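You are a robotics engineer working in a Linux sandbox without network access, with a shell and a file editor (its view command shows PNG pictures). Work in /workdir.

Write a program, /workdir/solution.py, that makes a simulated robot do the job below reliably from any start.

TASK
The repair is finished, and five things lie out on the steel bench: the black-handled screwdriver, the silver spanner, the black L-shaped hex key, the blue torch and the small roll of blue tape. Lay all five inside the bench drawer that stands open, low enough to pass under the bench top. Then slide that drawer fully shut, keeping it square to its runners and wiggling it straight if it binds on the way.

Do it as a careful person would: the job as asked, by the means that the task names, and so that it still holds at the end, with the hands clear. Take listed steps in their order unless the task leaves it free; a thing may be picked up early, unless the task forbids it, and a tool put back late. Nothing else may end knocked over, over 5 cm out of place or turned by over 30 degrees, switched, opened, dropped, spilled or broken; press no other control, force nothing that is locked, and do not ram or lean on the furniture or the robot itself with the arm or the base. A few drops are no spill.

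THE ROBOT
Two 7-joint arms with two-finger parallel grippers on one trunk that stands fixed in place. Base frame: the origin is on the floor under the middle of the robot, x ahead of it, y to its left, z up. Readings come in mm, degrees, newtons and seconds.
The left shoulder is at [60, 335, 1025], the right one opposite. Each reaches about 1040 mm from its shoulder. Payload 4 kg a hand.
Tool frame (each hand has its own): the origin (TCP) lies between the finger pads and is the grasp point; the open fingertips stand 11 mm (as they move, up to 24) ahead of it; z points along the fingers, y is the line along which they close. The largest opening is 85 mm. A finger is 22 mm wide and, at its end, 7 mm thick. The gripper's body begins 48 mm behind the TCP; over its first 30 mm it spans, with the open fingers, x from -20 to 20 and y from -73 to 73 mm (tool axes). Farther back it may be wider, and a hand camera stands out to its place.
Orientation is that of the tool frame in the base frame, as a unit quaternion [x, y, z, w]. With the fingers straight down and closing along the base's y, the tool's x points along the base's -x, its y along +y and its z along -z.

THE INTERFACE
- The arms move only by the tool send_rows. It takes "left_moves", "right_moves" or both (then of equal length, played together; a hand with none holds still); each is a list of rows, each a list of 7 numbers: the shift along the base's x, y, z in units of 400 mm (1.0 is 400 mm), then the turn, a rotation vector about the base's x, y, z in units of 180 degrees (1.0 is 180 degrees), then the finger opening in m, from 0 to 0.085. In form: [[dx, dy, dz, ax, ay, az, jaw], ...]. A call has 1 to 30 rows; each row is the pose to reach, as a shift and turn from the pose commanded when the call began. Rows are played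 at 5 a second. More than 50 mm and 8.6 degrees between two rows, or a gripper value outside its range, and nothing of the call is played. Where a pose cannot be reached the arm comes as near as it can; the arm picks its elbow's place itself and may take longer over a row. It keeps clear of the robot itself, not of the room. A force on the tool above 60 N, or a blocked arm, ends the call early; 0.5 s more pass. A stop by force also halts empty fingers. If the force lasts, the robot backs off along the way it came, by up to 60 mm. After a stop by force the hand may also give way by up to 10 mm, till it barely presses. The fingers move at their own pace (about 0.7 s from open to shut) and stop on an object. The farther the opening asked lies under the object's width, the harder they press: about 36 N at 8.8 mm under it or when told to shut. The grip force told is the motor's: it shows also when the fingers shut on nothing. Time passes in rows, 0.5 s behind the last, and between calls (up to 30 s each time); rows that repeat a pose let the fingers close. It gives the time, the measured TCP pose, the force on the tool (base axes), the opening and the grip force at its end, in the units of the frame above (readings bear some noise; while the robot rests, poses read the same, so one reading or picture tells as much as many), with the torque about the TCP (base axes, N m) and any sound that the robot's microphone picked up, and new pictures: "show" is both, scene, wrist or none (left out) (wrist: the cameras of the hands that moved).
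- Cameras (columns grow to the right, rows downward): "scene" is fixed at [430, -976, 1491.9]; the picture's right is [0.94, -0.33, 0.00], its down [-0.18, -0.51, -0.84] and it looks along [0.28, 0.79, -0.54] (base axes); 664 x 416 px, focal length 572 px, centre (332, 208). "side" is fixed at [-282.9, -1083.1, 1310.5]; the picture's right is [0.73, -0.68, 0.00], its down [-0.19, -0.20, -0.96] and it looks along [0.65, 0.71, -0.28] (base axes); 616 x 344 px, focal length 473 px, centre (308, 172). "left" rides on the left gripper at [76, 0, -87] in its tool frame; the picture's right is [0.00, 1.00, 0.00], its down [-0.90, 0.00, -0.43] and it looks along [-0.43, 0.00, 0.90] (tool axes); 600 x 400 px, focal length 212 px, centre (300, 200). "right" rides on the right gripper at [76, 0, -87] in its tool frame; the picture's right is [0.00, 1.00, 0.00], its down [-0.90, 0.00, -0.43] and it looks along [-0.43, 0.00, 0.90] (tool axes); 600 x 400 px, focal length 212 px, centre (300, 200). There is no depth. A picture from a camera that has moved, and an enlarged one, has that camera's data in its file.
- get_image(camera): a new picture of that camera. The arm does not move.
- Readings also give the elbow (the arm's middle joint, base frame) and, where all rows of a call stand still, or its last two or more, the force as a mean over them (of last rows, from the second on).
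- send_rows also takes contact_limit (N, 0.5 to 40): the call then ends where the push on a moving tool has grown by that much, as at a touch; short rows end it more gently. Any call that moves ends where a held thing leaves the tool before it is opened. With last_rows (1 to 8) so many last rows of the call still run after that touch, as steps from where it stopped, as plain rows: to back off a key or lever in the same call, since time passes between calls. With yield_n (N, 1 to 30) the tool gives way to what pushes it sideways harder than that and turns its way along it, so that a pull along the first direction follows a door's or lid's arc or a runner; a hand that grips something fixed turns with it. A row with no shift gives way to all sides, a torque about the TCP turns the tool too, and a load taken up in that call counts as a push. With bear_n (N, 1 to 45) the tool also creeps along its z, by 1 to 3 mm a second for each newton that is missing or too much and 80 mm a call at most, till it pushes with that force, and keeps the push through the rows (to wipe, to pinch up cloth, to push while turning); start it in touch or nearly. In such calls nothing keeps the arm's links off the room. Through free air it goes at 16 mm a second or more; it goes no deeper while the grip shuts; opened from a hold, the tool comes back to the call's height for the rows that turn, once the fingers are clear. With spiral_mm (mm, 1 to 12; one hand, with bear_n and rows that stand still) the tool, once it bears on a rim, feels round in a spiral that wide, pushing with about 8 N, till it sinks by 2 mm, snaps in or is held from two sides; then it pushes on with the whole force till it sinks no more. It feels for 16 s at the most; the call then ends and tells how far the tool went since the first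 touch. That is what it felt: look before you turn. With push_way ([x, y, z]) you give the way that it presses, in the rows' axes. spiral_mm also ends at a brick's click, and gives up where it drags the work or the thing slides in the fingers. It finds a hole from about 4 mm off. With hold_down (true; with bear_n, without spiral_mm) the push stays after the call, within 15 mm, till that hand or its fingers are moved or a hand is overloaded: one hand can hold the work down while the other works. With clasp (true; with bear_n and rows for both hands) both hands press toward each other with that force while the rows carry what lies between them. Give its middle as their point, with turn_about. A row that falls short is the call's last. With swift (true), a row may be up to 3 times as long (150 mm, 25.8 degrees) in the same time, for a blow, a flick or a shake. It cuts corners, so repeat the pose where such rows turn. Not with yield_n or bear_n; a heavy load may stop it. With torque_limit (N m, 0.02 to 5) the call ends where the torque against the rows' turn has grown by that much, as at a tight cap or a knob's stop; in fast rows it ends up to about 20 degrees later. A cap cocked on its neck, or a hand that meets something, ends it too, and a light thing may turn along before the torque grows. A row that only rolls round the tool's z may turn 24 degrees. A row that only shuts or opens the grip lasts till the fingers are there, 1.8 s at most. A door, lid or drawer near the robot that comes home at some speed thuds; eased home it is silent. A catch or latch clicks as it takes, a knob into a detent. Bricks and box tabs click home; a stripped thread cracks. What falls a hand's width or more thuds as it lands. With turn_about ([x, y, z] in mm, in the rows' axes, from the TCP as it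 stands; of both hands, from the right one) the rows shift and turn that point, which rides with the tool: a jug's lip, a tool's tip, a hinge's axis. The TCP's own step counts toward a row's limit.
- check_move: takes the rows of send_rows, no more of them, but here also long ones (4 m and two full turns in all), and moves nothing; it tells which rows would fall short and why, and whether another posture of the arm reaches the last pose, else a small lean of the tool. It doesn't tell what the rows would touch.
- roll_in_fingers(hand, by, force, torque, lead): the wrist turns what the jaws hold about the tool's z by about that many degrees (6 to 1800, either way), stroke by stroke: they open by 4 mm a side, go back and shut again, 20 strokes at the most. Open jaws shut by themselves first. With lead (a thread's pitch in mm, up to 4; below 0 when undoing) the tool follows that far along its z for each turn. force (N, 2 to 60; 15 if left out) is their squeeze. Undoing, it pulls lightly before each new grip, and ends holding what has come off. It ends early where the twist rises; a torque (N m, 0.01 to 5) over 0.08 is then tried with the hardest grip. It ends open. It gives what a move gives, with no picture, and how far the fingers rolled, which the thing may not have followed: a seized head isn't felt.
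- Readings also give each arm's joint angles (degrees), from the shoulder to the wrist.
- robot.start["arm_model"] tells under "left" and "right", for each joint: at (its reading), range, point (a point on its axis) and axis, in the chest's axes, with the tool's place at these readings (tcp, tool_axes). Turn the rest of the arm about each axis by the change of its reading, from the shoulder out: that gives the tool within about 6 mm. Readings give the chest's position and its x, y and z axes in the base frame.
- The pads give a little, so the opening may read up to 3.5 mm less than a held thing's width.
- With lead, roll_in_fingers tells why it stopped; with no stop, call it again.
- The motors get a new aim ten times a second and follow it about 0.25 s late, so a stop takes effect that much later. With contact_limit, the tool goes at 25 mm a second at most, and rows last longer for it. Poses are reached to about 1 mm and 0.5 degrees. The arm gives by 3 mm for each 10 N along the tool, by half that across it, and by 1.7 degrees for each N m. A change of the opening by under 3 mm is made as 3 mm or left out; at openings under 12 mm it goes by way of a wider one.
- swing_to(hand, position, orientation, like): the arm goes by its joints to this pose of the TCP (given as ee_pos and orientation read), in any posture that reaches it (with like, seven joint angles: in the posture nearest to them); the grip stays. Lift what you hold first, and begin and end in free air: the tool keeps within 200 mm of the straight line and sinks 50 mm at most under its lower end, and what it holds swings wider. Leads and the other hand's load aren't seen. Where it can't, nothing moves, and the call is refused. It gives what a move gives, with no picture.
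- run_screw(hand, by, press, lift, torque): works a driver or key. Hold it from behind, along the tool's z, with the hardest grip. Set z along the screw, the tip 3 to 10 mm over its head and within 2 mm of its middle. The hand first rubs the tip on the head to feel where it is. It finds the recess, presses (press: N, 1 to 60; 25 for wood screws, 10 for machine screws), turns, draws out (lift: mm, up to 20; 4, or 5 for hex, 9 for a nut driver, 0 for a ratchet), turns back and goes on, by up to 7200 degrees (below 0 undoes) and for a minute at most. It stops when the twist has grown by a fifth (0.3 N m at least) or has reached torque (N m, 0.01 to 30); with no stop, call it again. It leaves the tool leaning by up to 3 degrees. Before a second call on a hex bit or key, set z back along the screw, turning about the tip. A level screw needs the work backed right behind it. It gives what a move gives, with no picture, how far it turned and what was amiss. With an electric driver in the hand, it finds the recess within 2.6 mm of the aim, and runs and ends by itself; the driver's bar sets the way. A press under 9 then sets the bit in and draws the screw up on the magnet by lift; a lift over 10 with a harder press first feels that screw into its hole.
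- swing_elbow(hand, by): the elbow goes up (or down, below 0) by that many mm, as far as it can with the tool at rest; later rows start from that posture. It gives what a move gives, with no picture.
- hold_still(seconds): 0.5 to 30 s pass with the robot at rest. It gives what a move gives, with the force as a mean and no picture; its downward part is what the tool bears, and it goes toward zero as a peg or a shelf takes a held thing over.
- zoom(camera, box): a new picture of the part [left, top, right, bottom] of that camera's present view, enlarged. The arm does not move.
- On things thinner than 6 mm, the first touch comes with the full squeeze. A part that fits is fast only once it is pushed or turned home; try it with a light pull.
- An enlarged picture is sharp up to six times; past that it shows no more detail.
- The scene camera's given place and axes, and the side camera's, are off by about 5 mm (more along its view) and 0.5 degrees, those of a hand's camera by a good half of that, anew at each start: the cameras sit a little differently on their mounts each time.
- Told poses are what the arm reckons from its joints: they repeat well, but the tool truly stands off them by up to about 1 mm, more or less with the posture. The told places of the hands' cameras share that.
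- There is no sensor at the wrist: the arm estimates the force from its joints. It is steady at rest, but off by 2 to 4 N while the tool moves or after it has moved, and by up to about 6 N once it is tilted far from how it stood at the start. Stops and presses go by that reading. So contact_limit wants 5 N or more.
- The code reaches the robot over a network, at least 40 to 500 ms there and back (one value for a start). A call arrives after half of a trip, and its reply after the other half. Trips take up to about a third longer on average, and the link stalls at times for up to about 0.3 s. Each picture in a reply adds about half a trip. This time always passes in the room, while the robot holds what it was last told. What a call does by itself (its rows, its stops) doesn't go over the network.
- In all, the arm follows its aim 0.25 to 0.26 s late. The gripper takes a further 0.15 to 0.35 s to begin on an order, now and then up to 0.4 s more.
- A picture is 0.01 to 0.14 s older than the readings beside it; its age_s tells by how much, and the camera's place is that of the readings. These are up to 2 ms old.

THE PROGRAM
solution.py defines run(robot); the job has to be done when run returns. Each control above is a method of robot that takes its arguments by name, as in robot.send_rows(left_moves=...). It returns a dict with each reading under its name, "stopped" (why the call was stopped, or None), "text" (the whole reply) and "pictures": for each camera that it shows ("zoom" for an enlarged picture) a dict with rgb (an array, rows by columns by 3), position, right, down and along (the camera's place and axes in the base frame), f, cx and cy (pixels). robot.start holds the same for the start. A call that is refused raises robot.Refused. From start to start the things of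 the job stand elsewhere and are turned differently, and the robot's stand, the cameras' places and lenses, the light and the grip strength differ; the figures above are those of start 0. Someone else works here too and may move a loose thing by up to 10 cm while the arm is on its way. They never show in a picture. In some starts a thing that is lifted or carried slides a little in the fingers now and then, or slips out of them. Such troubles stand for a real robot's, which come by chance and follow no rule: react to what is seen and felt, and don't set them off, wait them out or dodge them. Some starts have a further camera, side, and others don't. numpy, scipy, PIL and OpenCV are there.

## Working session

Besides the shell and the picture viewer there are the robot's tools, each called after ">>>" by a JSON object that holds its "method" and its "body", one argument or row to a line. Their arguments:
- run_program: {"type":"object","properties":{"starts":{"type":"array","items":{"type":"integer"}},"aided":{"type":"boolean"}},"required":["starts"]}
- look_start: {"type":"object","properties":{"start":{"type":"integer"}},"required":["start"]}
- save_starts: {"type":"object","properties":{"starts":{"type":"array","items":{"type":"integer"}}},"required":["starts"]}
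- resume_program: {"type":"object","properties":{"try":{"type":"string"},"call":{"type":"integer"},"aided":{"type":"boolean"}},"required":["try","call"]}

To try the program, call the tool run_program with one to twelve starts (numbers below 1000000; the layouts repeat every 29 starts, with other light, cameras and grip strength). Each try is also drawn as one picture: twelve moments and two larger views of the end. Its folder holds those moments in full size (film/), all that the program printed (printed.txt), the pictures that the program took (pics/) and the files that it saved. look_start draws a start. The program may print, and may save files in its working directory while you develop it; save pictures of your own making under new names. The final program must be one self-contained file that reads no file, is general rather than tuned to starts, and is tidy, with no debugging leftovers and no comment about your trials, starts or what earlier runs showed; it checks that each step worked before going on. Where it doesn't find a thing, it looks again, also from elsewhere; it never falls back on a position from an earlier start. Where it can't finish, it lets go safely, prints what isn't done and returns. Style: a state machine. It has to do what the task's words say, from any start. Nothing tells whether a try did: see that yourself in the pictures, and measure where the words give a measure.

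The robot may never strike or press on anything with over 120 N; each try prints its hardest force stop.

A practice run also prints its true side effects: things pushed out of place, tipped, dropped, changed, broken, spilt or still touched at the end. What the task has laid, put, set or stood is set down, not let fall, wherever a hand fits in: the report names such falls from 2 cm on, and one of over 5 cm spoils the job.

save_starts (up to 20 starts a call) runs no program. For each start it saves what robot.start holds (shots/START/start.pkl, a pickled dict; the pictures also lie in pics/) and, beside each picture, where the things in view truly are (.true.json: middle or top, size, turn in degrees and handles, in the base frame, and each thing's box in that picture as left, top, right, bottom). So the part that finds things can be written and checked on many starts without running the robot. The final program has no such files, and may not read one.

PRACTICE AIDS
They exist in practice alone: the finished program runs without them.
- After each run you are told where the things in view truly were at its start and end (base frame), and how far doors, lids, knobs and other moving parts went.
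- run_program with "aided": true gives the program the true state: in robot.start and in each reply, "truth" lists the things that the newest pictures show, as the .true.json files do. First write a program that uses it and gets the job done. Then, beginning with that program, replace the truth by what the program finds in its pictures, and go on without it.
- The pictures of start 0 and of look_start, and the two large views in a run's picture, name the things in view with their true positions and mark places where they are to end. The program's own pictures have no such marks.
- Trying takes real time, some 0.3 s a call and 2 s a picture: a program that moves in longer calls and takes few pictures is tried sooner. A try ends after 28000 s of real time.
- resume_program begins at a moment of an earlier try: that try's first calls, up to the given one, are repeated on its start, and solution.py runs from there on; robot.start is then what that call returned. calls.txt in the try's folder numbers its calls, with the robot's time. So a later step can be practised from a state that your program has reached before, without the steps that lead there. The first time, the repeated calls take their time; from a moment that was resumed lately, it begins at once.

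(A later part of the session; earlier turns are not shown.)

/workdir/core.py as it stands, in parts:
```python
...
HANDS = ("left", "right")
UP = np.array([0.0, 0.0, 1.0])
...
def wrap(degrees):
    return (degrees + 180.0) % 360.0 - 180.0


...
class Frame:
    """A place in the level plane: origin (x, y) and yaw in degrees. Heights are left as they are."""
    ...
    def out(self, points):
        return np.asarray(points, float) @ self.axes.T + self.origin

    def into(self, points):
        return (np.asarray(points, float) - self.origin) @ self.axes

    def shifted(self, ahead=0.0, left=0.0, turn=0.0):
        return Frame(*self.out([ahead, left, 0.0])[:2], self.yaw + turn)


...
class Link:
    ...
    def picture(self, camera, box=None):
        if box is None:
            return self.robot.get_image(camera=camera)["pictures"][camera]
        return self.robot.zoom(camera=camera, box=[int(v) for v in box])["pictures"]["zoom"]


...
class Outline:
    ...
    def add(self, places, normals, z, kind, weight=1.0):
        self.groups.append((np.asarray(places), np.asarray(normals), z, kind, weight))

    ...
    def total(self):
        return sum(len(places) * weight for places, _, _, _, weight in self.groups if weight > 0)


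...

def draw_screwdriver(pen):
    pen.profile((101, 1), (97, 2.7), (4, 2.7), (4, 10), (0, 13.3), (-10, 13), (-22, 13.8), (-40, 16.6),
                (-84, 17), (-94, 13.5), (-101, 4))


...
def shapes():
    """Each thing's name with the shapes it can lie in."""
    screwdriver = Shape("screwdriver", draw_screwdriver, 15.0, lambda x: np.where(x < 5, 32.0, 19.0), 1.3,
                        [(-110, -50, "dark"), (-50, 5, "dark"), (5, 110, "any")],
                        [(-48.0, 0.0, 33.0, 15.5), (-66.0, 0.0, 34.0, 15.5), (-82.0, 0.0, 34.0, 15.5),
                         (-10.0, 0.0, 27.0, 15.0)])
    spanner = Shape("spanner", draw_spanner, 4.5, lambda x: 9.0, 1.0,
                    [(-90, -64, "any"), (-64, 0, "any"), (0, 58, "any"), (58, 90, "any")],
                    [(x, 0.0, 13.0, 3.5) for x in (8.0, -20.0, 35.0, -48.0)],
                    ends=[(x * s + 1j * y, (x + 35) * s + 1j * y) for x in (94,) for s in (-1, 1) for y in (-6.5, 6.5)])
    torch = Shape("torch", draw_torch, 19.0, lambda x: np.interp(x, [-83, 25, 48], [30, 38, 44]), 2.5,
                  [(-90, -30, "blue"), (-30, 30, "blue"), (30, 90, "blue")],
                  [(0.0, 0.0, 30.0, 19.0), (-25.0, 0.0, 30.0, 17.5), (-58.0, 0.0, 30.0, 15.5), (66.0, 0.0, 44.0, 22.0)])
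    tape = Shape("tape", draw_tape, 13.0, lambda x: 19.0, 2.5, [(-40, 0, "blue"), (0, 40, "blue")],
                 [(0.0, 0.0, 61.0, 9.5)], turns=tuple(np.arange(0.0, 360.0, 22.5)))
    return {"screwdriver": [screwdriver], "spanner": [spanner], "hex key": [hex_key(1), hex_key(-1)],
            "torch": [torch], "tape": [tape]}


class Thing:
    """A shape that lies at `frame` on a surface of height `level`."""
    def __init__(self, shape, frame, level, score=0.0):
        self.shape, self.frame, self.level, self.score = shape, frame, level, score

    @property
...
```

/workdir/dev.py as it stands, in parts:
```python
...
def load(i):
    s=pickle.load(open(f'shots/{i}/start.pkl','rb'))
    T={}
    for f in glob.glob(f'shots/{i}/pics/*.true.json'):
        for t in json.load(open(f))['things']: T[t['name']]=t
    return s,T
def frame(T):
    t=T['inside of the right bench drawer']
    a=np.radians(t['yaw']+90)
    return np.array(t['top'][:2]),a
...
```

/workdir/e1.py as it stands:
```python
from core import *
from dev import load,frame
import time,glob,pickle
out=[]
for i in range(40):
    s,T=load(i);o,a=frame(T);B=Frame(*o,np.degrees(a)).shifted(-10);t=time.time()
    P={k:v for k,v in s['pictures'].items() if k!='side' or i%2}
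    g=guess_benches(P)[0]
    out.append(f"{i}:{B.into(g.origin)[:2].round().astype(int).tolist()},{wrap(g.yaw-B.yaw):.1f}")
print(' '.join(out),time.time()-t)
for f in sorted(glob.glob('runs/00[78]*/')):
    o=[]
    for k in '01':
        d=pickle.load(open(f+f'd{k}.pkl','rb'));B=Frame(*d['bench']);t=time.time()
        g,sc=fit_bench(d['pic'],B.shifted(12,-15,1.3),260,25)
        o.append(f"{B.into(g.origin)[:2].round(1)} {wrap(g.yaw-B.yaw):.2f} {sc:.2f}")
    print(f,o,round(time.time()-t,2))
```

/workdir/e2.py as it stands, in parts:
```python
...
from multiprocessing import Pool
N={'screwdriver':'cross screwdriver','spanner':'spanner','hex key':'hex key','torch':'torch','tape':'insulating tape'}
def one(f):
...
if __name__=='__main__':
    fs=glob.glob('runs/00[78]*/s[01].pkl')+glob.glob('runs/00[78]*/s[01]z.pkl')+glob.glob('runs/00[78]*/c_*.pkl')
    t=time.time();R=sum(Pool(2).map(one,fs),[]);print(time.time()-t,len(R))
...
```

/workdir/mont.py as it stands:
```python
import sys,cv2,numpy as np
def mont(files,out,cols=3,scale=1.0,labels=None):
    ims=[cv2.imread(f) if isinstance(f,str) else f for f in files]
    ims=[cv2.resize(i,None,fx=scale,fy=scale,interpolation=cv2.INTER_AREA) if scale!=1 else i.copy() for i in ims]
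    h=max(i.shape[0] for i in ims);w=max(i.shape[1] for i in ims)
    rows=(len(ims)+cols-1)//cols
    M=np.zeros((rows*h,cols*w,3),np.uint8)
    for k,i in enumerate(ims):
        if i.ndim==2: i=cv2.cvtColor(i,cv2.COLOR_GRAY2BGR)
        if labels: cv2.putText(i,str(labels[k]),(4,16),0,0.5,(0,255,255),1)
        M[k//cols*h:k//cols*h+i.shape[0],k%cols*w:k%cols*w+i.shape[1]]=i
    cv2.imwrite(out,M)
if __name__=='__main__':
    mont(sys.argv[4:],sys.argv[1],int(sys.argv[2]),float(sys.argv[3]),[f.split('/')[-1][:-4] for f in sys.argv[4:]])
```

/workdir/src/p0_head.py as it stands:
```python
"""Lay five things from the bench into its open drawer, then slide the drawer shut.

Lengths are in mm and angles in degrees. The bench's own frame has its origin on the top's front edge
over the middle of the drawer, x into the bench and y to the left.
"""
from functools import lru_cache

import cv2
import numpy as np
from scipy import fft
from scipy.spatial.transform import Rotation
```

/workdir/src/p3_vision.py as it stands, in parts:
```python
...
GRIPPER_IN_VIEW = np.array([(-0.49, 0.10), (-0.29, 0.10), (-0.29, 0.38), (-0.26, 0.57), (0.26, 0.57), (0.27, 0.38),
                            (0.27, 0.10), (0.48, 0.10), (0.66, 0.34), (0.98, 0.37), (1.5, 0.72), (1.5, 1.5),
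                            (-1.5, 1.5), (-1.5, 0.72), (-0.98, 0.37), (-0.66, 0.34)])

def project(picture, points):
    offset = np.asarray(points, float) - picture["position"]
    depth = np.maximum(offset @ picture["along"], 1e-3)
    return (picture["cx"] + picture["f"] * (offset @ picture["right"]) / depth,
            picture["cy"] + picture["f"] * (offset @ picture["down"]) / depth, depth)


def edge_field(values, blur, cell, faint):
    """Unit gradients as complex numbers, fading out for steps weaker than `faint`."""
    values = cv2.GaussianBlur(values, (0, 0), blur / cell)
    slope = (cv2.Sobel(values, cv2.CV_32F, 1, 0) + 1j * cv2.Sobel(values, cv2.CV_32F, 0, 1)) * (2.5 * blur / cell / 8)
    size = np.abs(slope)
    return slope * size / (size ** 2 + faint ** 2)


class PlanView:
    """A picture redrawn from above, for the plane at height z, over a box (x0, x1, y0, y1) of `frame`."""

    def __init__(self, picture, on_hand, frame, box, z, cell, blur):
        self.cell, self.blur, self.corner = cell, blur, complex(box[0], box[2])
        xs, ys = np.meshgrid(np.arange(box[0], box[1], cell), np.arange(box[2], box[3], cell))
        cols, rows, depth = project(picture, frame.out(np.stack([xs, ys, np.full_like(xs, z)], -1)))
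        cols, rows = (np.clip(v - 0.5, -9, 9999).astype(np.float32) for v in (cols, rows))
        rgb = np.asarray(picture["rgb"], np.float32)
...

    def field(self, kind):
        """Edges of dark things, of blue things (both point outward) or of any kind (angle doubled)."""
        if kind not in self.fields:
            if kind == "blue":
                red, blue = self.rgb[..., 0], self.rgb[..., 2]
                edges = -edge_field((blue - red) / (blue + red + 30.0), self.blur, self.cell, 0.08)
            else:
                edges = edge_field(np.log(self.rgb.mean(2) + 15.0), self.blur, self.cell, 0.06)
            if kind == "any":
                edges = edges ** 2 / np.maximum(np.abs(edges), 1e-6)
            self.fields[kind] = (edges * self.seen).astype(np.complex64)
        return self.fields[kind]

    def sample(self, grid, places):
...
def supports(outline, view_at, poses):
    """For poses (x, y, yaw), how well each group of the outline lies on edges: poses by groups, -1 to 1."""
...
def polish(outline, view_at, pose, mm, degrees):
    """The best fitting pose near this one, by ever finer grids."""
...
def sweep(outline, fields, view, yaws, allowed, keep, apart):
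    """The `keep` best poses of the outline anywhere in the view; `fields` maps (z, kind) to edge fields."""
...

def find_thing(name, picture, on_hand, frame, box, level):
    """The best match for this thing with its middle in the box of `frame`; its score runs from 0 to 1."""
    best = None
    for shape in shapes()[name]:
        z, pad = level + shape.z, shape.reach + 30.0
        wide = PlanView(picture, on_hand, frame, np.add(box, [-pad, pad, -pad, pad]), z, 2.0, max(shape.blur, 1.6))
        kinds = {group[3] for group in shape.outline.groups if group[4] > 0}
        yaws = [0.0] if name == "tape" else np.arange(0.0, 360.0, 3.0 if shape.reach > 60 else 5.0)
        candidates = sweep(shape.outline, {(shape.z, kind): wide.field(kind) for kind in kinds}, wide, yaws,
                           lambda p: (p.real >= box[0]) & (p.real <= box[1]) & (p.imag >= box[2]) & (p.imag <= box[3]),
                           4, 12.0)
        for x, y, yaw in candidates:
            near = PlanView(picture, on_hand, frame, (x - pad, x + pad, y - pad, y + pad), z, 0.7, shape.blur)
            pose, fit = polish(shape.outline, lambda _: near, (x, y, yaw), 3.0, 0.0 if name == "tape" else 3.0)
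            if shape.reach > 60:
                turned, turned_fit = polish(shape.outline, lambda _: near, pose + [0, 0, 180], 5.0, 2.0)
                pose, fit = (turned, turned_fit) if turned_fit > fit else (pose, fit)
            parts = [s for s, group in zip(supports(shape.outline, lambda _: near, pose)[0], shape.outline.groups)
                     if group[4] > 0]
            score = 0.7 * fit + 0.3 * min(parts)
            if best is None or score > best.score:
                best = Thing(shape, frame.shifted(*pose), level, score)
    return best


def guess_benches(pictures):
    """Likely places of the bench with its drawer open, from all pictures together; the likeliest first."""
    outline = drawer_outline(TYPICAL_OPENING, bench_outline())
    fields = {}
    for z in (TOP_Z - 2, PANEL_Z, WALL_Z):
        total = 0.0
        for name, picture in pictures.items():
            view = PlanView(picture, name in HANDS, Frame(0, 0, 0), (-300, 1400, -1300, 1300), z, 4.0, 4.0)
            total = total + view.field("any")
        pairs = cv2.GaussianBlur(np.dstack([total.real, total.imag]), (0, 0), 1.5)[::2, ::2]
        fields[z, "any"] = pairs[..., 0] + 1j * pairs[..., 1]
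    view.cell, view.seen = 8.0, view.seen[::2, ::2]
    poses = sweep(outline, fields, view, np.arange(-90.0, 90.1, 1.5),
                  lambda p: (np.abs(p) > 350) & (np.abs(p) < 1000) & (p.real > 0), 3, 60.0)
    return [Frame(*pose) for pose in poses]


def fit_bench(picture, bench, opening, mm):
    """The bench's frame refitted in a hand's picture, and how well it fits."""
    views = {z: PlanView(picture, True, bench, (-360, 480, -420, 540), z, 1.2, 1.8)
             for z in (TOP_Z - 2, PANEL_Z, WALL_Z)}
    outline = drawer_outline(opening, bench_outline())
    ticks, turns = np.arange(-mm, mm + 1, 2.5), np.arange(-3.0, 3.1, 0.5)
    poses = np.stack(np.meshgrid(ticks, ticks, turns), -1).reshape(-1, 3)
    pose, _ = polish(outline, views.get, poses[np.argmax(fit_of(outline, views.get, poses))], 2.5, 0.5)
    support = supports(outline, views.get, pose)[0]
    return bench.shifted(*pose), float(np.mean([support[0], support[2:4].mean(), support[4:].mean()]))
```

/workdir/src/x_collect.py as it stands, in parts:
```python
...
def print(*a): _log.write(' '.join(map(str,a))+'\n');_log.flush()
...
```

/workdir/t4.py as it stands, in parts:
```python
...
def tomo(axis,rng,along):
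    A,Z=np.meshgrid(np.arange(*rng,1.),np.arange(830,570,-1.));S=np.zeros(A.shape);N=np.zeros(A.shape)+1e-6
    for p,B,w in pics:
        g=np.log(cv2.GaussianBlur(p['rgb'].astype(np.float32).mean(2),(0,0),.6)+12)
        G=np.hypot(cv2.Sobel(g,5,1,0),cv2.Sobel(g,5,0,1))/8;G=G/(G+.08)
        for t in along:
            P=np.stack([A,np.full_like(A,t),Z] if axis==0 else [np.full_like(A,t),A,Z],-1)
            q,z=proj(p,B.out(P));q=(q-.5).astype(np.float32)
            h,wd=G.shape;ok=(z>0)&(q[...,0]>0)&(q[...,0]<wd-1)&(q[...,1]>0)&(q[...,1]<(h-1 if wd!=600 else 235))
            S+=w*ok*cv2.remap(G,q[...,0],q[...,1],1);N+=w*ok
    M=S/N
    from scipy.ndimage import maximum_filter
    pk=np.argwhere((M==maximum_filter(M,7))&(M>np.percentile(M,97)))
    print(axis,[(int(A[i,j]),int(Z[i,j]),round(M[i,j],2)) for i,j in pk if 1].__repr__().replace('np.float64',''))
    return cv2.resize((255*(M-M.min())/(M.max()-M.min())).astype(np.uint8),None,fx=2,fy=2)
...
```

View /workdir/v/a.png

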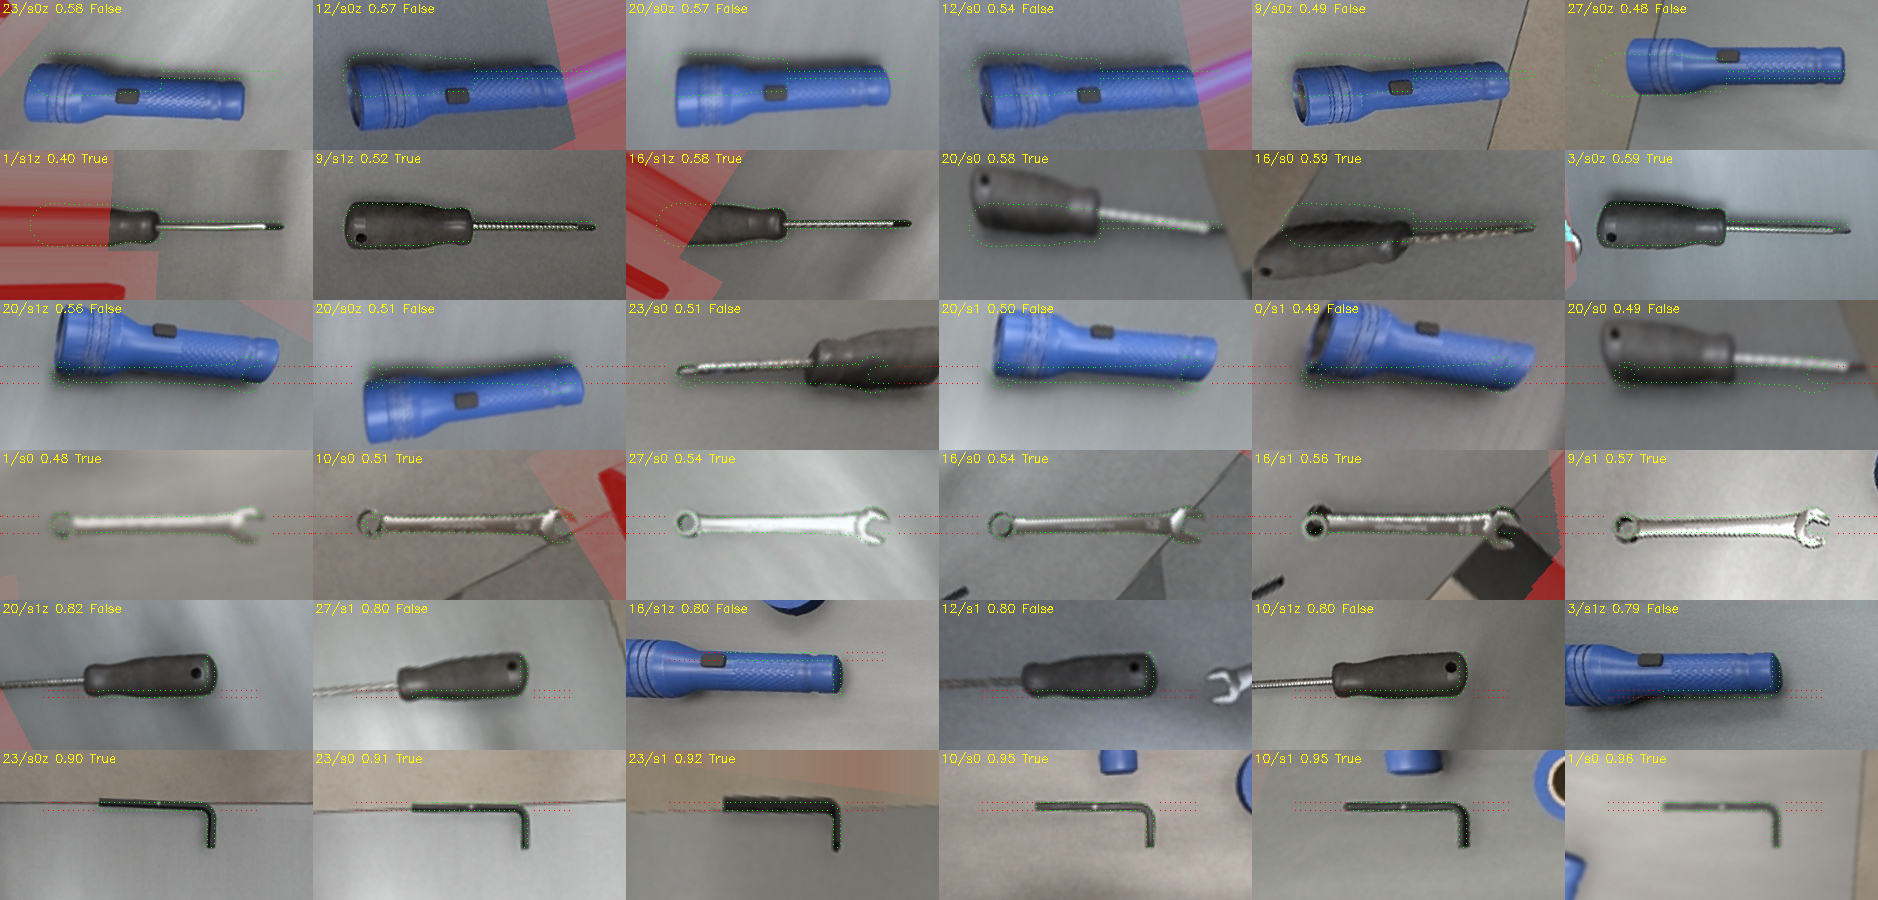

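```bash
cd /workdir; python3 - <<'E'
import re
s=open('src/p3_vision.py').read()
a=s.index('class PlanView:');b=s.index('    def field(self, kind):')
s=s[:a]+'''def blueness(rgb):
    return (rgb[..., 2] - rgb[..., 0]) / (rgb[..., 2] + rgb[..., 0] + 30.0)


class Photo:
    """A picture with a record of its pixels that are still free to be explained."""

    def __init__(self, picture, on_hand=True):
        self.picture = picture
        self.rgb = np.asarray(picture["rgb"], np.float32)
        self.free = np.ones(self.rgb.shape[:2], np.uint8)
        if on_hand:
            hidden = GRIPPER_IN_VIEW * picture["f"] + [picture["cx"], picture["cy"]]
            cv2.fillPoly(self.free, [hidden.astype(np.int32)], 0)

    def shows(self, points):
        """The share of these points that lie on free pixels."""
        cols, rows, _ = project(self.picture, points)
        cols, rows = (np.clip(v, -9, 9999).astype(np.float32)[None] for v in (cols, rows))
        return float(cv2.remap(self.free, cols, rows, cv2.INTER_NEAREST).mean())

    def cover_blue(self):
        blue = blueness(cv2.GaussianBlur(self.rgb, (0, 0), 1.0))
        blue = (blue > np.median(blue[self.free > 0]) + 0.17).astype(np.uint8)
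        self.free[cv2.dilate(blue, np.ones((7, 7), np.uint8)) > 0] = 0

    def cover(self, thing):
        body = thing.body
        for points in (body, body * [1, 1, 0] + thing.middle * UP):
            for col, row, depth in zip(*project(self.picture, points)):
                if abs(col) < 9999 and abs(row) < 9999:
                    cv2.circle(self.free, (int(col), int(row)), int(4.0 * self.picture["f"] / depth) + 1, 0, -1)


class PlanView:
    """A photo redrawn from above, for the plane at height z, over a box (x0, x1, y0, y1) of `frame`."""

    def __init__(self, photo, frame, box, z, cell, blur):
        self.cell, self.blur, self.corner = cell, blur, complex(box[0], box[2])
        xs, ys = np.meshgrid(np.arange(box[0], box[1], cell), np.arange(box[2], box[3], cell))
        cols, rows, depth = project(photo.picture, frame.out(np.stack([xs, ys, np.full_like(xs, z)], -1)))
        cols, rows = (np.clip(v - 0.5, -9, 9999).astype(np.float32) for v in (cols, rows))
        rgb = photo.rgb
        pixels_a_cell = cell * photo.picture["f"] / np.median(depth)
        if 1.3 < pixels_a_cell < 20:
            rgb = cv2.GaussianBlur(rgb, (0, 0), 0.4 * pixels_a_cell)
        self.rgb = cv2.remap(rgb, cols, rows, cv2.INTER_LINEAR, borderMode=cv2.BORDER_REPLICATE)
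        self.light = np.log(self.rgb.mean(2) + 15.0)
        self.seen = (cv2.remap(photo.free, cols, rows, cv2.INTER_NEAREST) * (depth > 20)).astype(np.float32)
        self.fields = {}

'''+s[b:]
s=s.replace('''                red, blue = self.rgb[..., 0], self.rgb[..., 2]
                edges = -edge_field((blue - red) / (blue + red + 30.0), self.blur, self.cell, 0.08)
            else:
                edges = edge_field(np.log(self.rgb.mean(2) + 15.0), self.blur, self.cell, 0.06)''','''                edges = -edge_field(blueness(self.rgb), self.blur, self.cell, 0.08)
            else:
                edges = edge_field(self.light, self.blur, self.cell, 0.06)''')
a=s.index('def find_thing(');b=s.index('def guess_benches')
s=s[:a]+'''def darkness(shape, view, pose):
    """0 to 1: whether the shape's dark parts are darker than what lies on each side of them."""
    groups = [group for group in shape.outline.groups if group[3] == "dark"]
    if not groups:
        return 1.0
    turn = np.exp(1j * np.radians(pose[2]))
    places = complex(*pose[:2]) + turn * np.concatenate([group[0] for group in groups])
    normals = turn * np.concatenate([group[1] for group in groups])
    half = shape.grips[0][2] / 2
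    outside, inside = places + (6.0 + 0.4 * half) * normals, places - min(half, 9.0) * normals
    seen = (view.sample(view.seen, outside) * view.sample(view.seen, inside))[0] > 0.9
    if seen.sum() < 15:
        return 0.0
    contrast = (view.sample(view.light, outside) - view.sample(view.light, inside))[0][seen]
    return float(np.clip((np.percentile(contrast, 30) - 0.04) / 0.16, 0.0, 1.0))


def find_thing(name, photo, frame, box, level):
    """The best match for this thing with its middle in the box of `frame`; its score runs from 0 to 1."""
    best = None
    for shape in shapes()[name]:
        z, pad = level + shape.z, shape.reach + 30.0
        wide = PlanView(photo, frame, np.add(box, [-pad, pad, -pad, pad]), z, 2.0, max(shape.blur, 1.6))
        kinds = {group[3] for group in shape.outline.groups if group[4] > 0}
        yaws = [0.0] if name == "tape" else np.arange(0.0, 360.0, 3.0 if shape.reach > 60 else 5.0)
        candidates = sweep(shape.outline, {(shape.z, kind): wide.field(kind) for kind in kinds}, wide, yaws,
                           lambda p: (p.real >= box[0]) & (p.real <= box[1]) & (p.imag >= box[2]) & (p.imag <= box[3]),
                           4, 12.0)
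        for x, y, yaw in candidates:
            near = PlanView(photo, frame, (x - pad, x + pad, y - pad, y + pad), z, 0.7, shape.blur)
            pose, fit = polish(shape.outline, lambda _: near, (x, y, yaw), 3.0, 0.0 if name == "tape" else 3.0)
            if shape.reach > 60:
                turned, turned_fit = polish(shape.outline, lambda _: near, pose + [0, 0, 180], 5.0, 2.0)
                pose, fit = (turned, turned_fit) if turned_fit > fit else (pose, fit)
            parts = [s for s, group in zip(supports(shape.outline, lambda _: near, pose)[0], shape.outline.groups)
                     if group[4] > 0]
            score = (0.7 * fit + 0.3 * min(parts)) * darkness(shape, near, pose)
            if best is None or score > best.score:
                best = Thing(shape, frame.shifted(*pose), level, score)
    return best


def find_things(names, picture, frame, box, level, on_hand=True):
    """The best match for each name; the plainest things come first and claim their pixels."""
    photo, found = Photo(picture, on_hand), {}
    for name in ("torch", "tape", "screwdriver", "hex key", "spanner"):
        if name == "screwdriver":
            photo.cover_blue()
        thing = find_thing(name, photo, frame, box, level) if name in names else None
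        if thing is not None:
            found[name] = thing
            if name in ("screwdriver", "hex key") and thing.score > 0.6 * SURE[name]:
                photo.cover(thing)
    return found


'''+s[b:]
s=s.replace('PlanView(picture, name in HANDS, Frame','PlanView(Photo(picture, name in HANDS), Frame').replace('PlanView(picture, True, bench','PlanView(Photo(picture), bench')
s=s.replace('def project(','SURE = {"screwdriver": 0.45, "spanner": 0.40, "hex key": 0.70, "torch": 0.55, "tape": 0.50}\n\n\ndef project(',1).replace(')])\n\n\nSURE',')])\nSURE')
open('src/p3_vision.py','w').write(s)
E
cat src/p0_head.py src/p1_arm.py src/p2_model.py src/p3_vision.py > core.py
cat > e3.py <<'E'
from core import *
import time,glob,pickle,sys
from multiprocessing import Pool
from mont import mont
N={'screwdriver':'cross screwdriver','spanner':'spanner','hex key':'hex key','torch':'torch','tape':'insulating tape'}
def crop(d,th,txt):
    v=PlanView(Photo(d['pic']),th.frame,(-125,125,-60,60),th.level+th.shape.z,.8,1);im=v.rgb.astype(np.uint8)[...,::-1].copy()
    im[v.seen==0,2]=150
    for g in th.shape.outline.groups:
        for p in g[0][::2]: im[int((p.imag+60)/.8),min(311,max(0,int((p.real+125)/.8)))]=(0,255,0) if g[4]>0 else (0,0,255)
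    cv2.putText(im,txt,(2,12),0,.4,(0,255,255));return im
def one(f):
    d=pickle.load(open(f,'rb'));B=Frame(*d['bench']);res=[]
    for n,th in find_things(N,d['pic'],B,(-5,490,-355,600),800).items():
        t=d['truth'][N[n]]
        F=Frame(*t['centre'][:2],t['yaw']);e=F.into(th.frame.origin)[:2];da=wrap(th.frame.yaw-F.yaw) if n!='tape' else 0
        good=np.hypot(*e)<25 and abs(da)<12
        vis=Photo(d['pic']).shows(Thing(shapes()[n][0],F,800).body)
        r=np.array(t['centre'])-d['pic']['position'];ang=np.degrees(np.arctan2(np.hypot(*r[:2]),-r[2]))
        res.append((n,good,th.score,crop(d,th,f'{f[14:-4]} {th.score:.2f} {good}'),vis>.97 and ang<45))
    return res
if __name__=='__main__':
    fs=glob.glob('runs/00[78]*/s[01].pkl')+glob.glob('runs/00[78]*/s[01]z.pkl')+glob.glob('runs/00[78]*/c_*.pkl')
    R=sum(Pool(2).map(one,fs),[]);ims=[]
    for n in N:
        bad=sorted([x for x in R if x[0]==n and not x[1]],key=lambda x:-x[2]);good=sorted([x for x in R if x[0]==n and x[4]],key=lambda x:x[2]*x[1])
        print(n,'bad',[round(x[2],2) for x in bad[:8]].__repr__().replace('np.float64',''),'visible',[round(float(x[2]*x[1]),2) for x in good[:8]],len(good))
        ims+=[x[3] for x in bad[:3]+good[:3]]
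    mont(ims,'v/a.png',6)
E
python3 e3.py
```

```text
screwdriver bad [(0.46), (0.43), (0.42), (0.4), (0.32), (0.3), (0.27), (0.22)] visible [0.48, 0.52, 0.59, 0.66, 0.73, 0.73, 0.77, 0.77] 27
spanner bad [(0.31), (0.31), (0.31), (0.3), (0.3), (0.28), (0.28), (0.28)] visible [0.36, 0.37, 0.37, 0.47, 0.48, 0.48, 0.49, 0.51] 25
hex key bad [(0.64), (0.55), (0.55), (0.53), (0.51), (0.51), (0.5), (0.47)] visible [0.85, 0.9, 0.91, 0.95, 0.96, 0.96, 0.97, 0.97] 26
torch bad [(0.59), (0.56), (0.5), (0.5), (0.45), (0.44), (0.2), (0.19)] visible [0.51, 0.75, 0.76, 0.76, 0.77, 0.79, 0.8, 0.8] 38
tape bad [(0.37), (0.34), (0.34), (0.31), (0.3), (0.3), (0.28), (0.26)] visible [0.68, 0.7, 0.72, 0.72, 0.73, 0.74, 0.74, 0.75] 37
```

View /workdir/v/a.png

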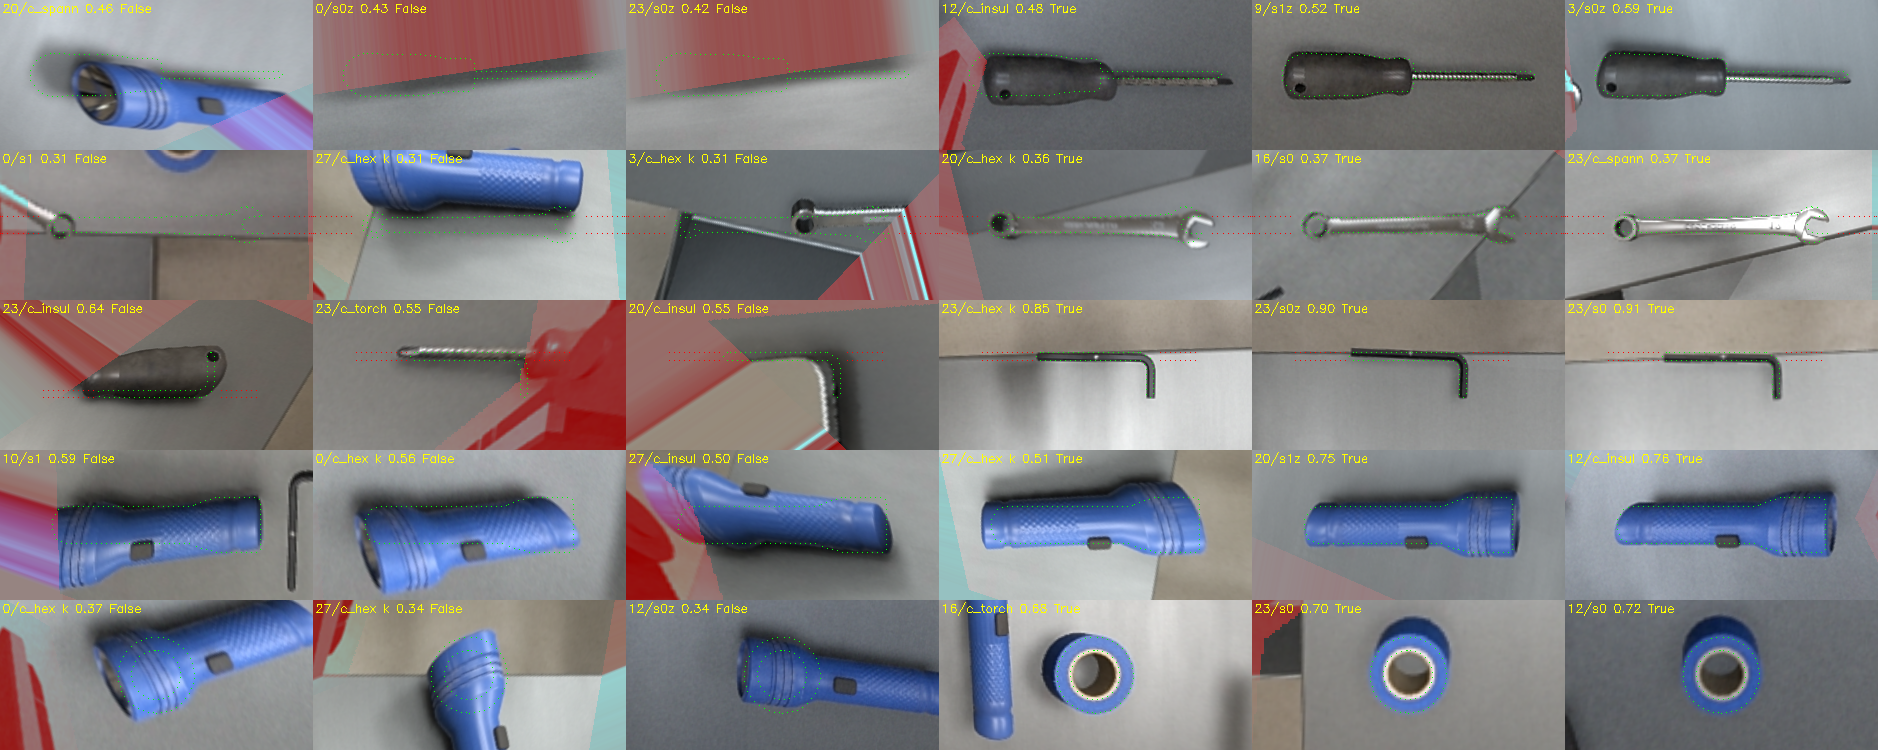

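```bash
cd /workdir; python3 - <<'E'
s=open('src/p3_vision.py').read()
a=s.index('def edge_field(');b=s.index('def blueness')
s=s[:a]+'''def steps_in(values, blur):
    """Gradients as complex numbers, scaled so that a sharp step gives its height; `blur` in cells."""
    values = cv2.GaussianBlur(values, (0, 0), blur)
    return (cv2.Sobel(values, cv2.CV_32F, 1, 0) + 1j * cv2.Sobel(values, cv2.CV_32F, 0, 1)) * (2.5 * blur / 8)


def smoothed(field, blur):
    pairs = cv2.GaussianBlur(np.dstack([field.real, field.imag]), (0, 0), blur)
    return pairs[..., 0] + 1j * pairs[..., 1]


'''+s[b:]
a=s.index('            if kind == "blue":');b=s.index('            self.fields[kind] =')
s=s[:a]+'''            blur = self.blur / self.cell
            if kind == "any":
                squares = smoothed(steps_in(self.light, max(0.6 * blur, 0.8)) ** 2, 0.8 * blur)
                edges = squares / (np.abs(squares) + FAINT ** 2)
            else:
                steps = steps_in(self.light if kind == "dark" else -blueness(self.rgb), blur)
                edges = steps * np.abs(steps) / (np.abs(steps) ** 2 + (0.12 if kind == "dark" else 0.08) ** 2)
'''+s[b:]
s=s.replace('''        pairs = cv2.GaussianBlur(np.dstack([total.real, total.imag]), (0, 0), 1.5)[::2, ::2]
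        fields[z, "any"] = pairs[..., 0] + 1j * pairs[..., 1]''','''        fields[z, "any"] = smoothed(total, 1.2)[::2, ::2]''')
a=s.index('    photo, found = Photo(');b=s.index('def guess_benches')
s=s[:a]+'''    photo, whole, found = Photo(picture, on_hand), Photo(picture, on_hand), {}
    for name in ("torch", "tape", "screwdriver", "hex key", "spanner"):
        if name == "screwdriver":
            photo.cover_blue()
        thing = find_thing(name, photo, frame, box, level) if name in names else None
        if thing is None:
            continue
        if name in ("screwdriver", "hex key") and thing.score > SURE[name] - 0.1:
            photo.cover(thing)
        sight = thing.middle - picture["position"]
        thing.slant = float(np.degrees(np.arctan2(np.hypot(*sight[:2]), -sight[2])))
        if whole.shows(thing.body) > 0.85 and thing.slant < 58.0:
            found[name] = thing
    return found


'''+s[b:]
s=s.replace('\n\n\ndef project','\nFAINT = 0.05\n\n\ndef project',1)
open('src/p3_vision.py','w').write(s)
s=open('src/p2_model.py').read()
s=s.replace('draw_tape, 13.0','draw_tape, 17.0').replace("self.shape, self.frame, self.level, self.score = shape, frame, level, score","self.shape, self.frame, self.level, self.score = shape, frame, level, score\n        self.slant = 0.0")
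open('src/p2_model.py','w').write(s)
E
cat src/p0_head.py src/p1_arm.py src/p2_model.py src/p3_vision.py > core.py; python3 e3.py; python3 e1.py
```

```text
screwdriver bad [(0.19), (0.15), (0.15), (0.06), (0.03), (0.0), (0.0), (0.0)] visible [0.48, 0.6, 0.65, 0.65, 0.77, 0.78, 0.79, 0.79] 27
spanner bad [(0.31), (0.29), (0.28), (0.28), (0.27), (0.27), (0.26), (0.26)] visible [0.47, 0.47, 0.53, 0.55, 0.56, 0.57, 0.59, 0.59] 25
hex key bad [(0.55), (0.45), (0.4), (0.37), (0.36), (0.32), (0.29), (0.26)] visible [0.77, 0.85, 0.86, 0.88, 0.9, 0.92, 0.93, 0.93] 26
torch bad [(0.59), (0.56), (0.5), (0.5), (0.17), (0.16), (0.15), (0.15)] visible [0.51, 0.75, 0.76, 0.76, 0.77, 0.79, 0.8, 0.8] 38
tape bad [(0.38), (0.35), (0.32), (0.29), (0.28), (0.27), (0.27), (0.26)] visible [0.7, 0.72, 0.72, 0.74, 0.74, 0.75, 0.76, 0.78] 37
0:[0, 4],1.5 1:[6, 2],0.0 2:[12, 0],0.0 3:[0, 4],0.0 4:[6, 2],0.0 5:[-6, 2],0.0 6:[8, 4],0.0 7:[4, 8],1.5 8:[6, -6],0.0 9:[-3, 2],0.0 10:[6, 0],0.0 11:[4, 0],0.0 12:[3, 10],0.0 13:[8, -4],-1.5 14:[0, -4],-1.5 15:[4, -4],0.0 16:[6, 0],0.0 17:[0, 0],0.0 18:[-6, -6],-1.5 19:[-2, 6],-1.5 20:[0, 4],0.0 21:[2, 2],0.0 22:[4, 4],0.0 23:[-4, -4],0.0 24:[8, 4],0.0 25:[-8, -4],0.0 26:[2, 2],0.0 27:[3, -1],0.0 28:[-8, 12],0.0 29:[0, -4],0.0 30:[6, 2],0.0 31:[4, 0],0.0 32:[8, -4],0.0 33:[-2, -6],0.0 34:[-6, -6],-1.5 35:[0, 4],0.0 36:[-4, 0],1.5 37:[6, 2],0.0 38:[2, -4],0.0 39:[-2, 0],0.0 0.6372251510620117
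runs/007_start0/ ['[-0.3  2.2] 0.25 0.49', '[ 2.5 -1. ] -0.20 0.48'] 0.22
runs/007_start1/ ['[ 2.8 -6.4] 0.07 0.50', '[-1.   6.2] 0.47 0.51'] 0.23
runs/008_start10/ ['[-2.4 -3.2] -0.03 0.49', '[-1.7  1.4] 0.08 0.48'] 0.26
runs/008_start12/ ['[-1.5 -1.3] -0.40 0.49', '[0.8 0.8] 0.30 0.48'] 0.21
runs/008_start16/ ['[ 2.4 -1.8] 0.47 0.50', '[1.6 1.9] 1.00 0.50'] 0.22
runs/008_start20/ ['[-3.9 -1.9] -0.32 0.50', '[5.1 1.2] 0.12 0.49'] 0.21
runs/008_start23/ ['[-0.7 -4.3] -0.80 0.50', '[1.8 0.2] -0.33 0.49'] 0.2
runs/008_start27/ ['[0.5 5.3] 0.00 0.49', '[ 2.2 -7.6] -0.02 0.48'] 0.2
runs/008_start3/ ['[-0.1  5.1] -0.15 0.50', '[ 1.4 -5.4] 0.13 0.50'] 0.23
runs/008_start9/ ['[-0.1 -4.2] 0.68 0.51', '[3.6 7.1] 0.33 0.50'] 0.22
```

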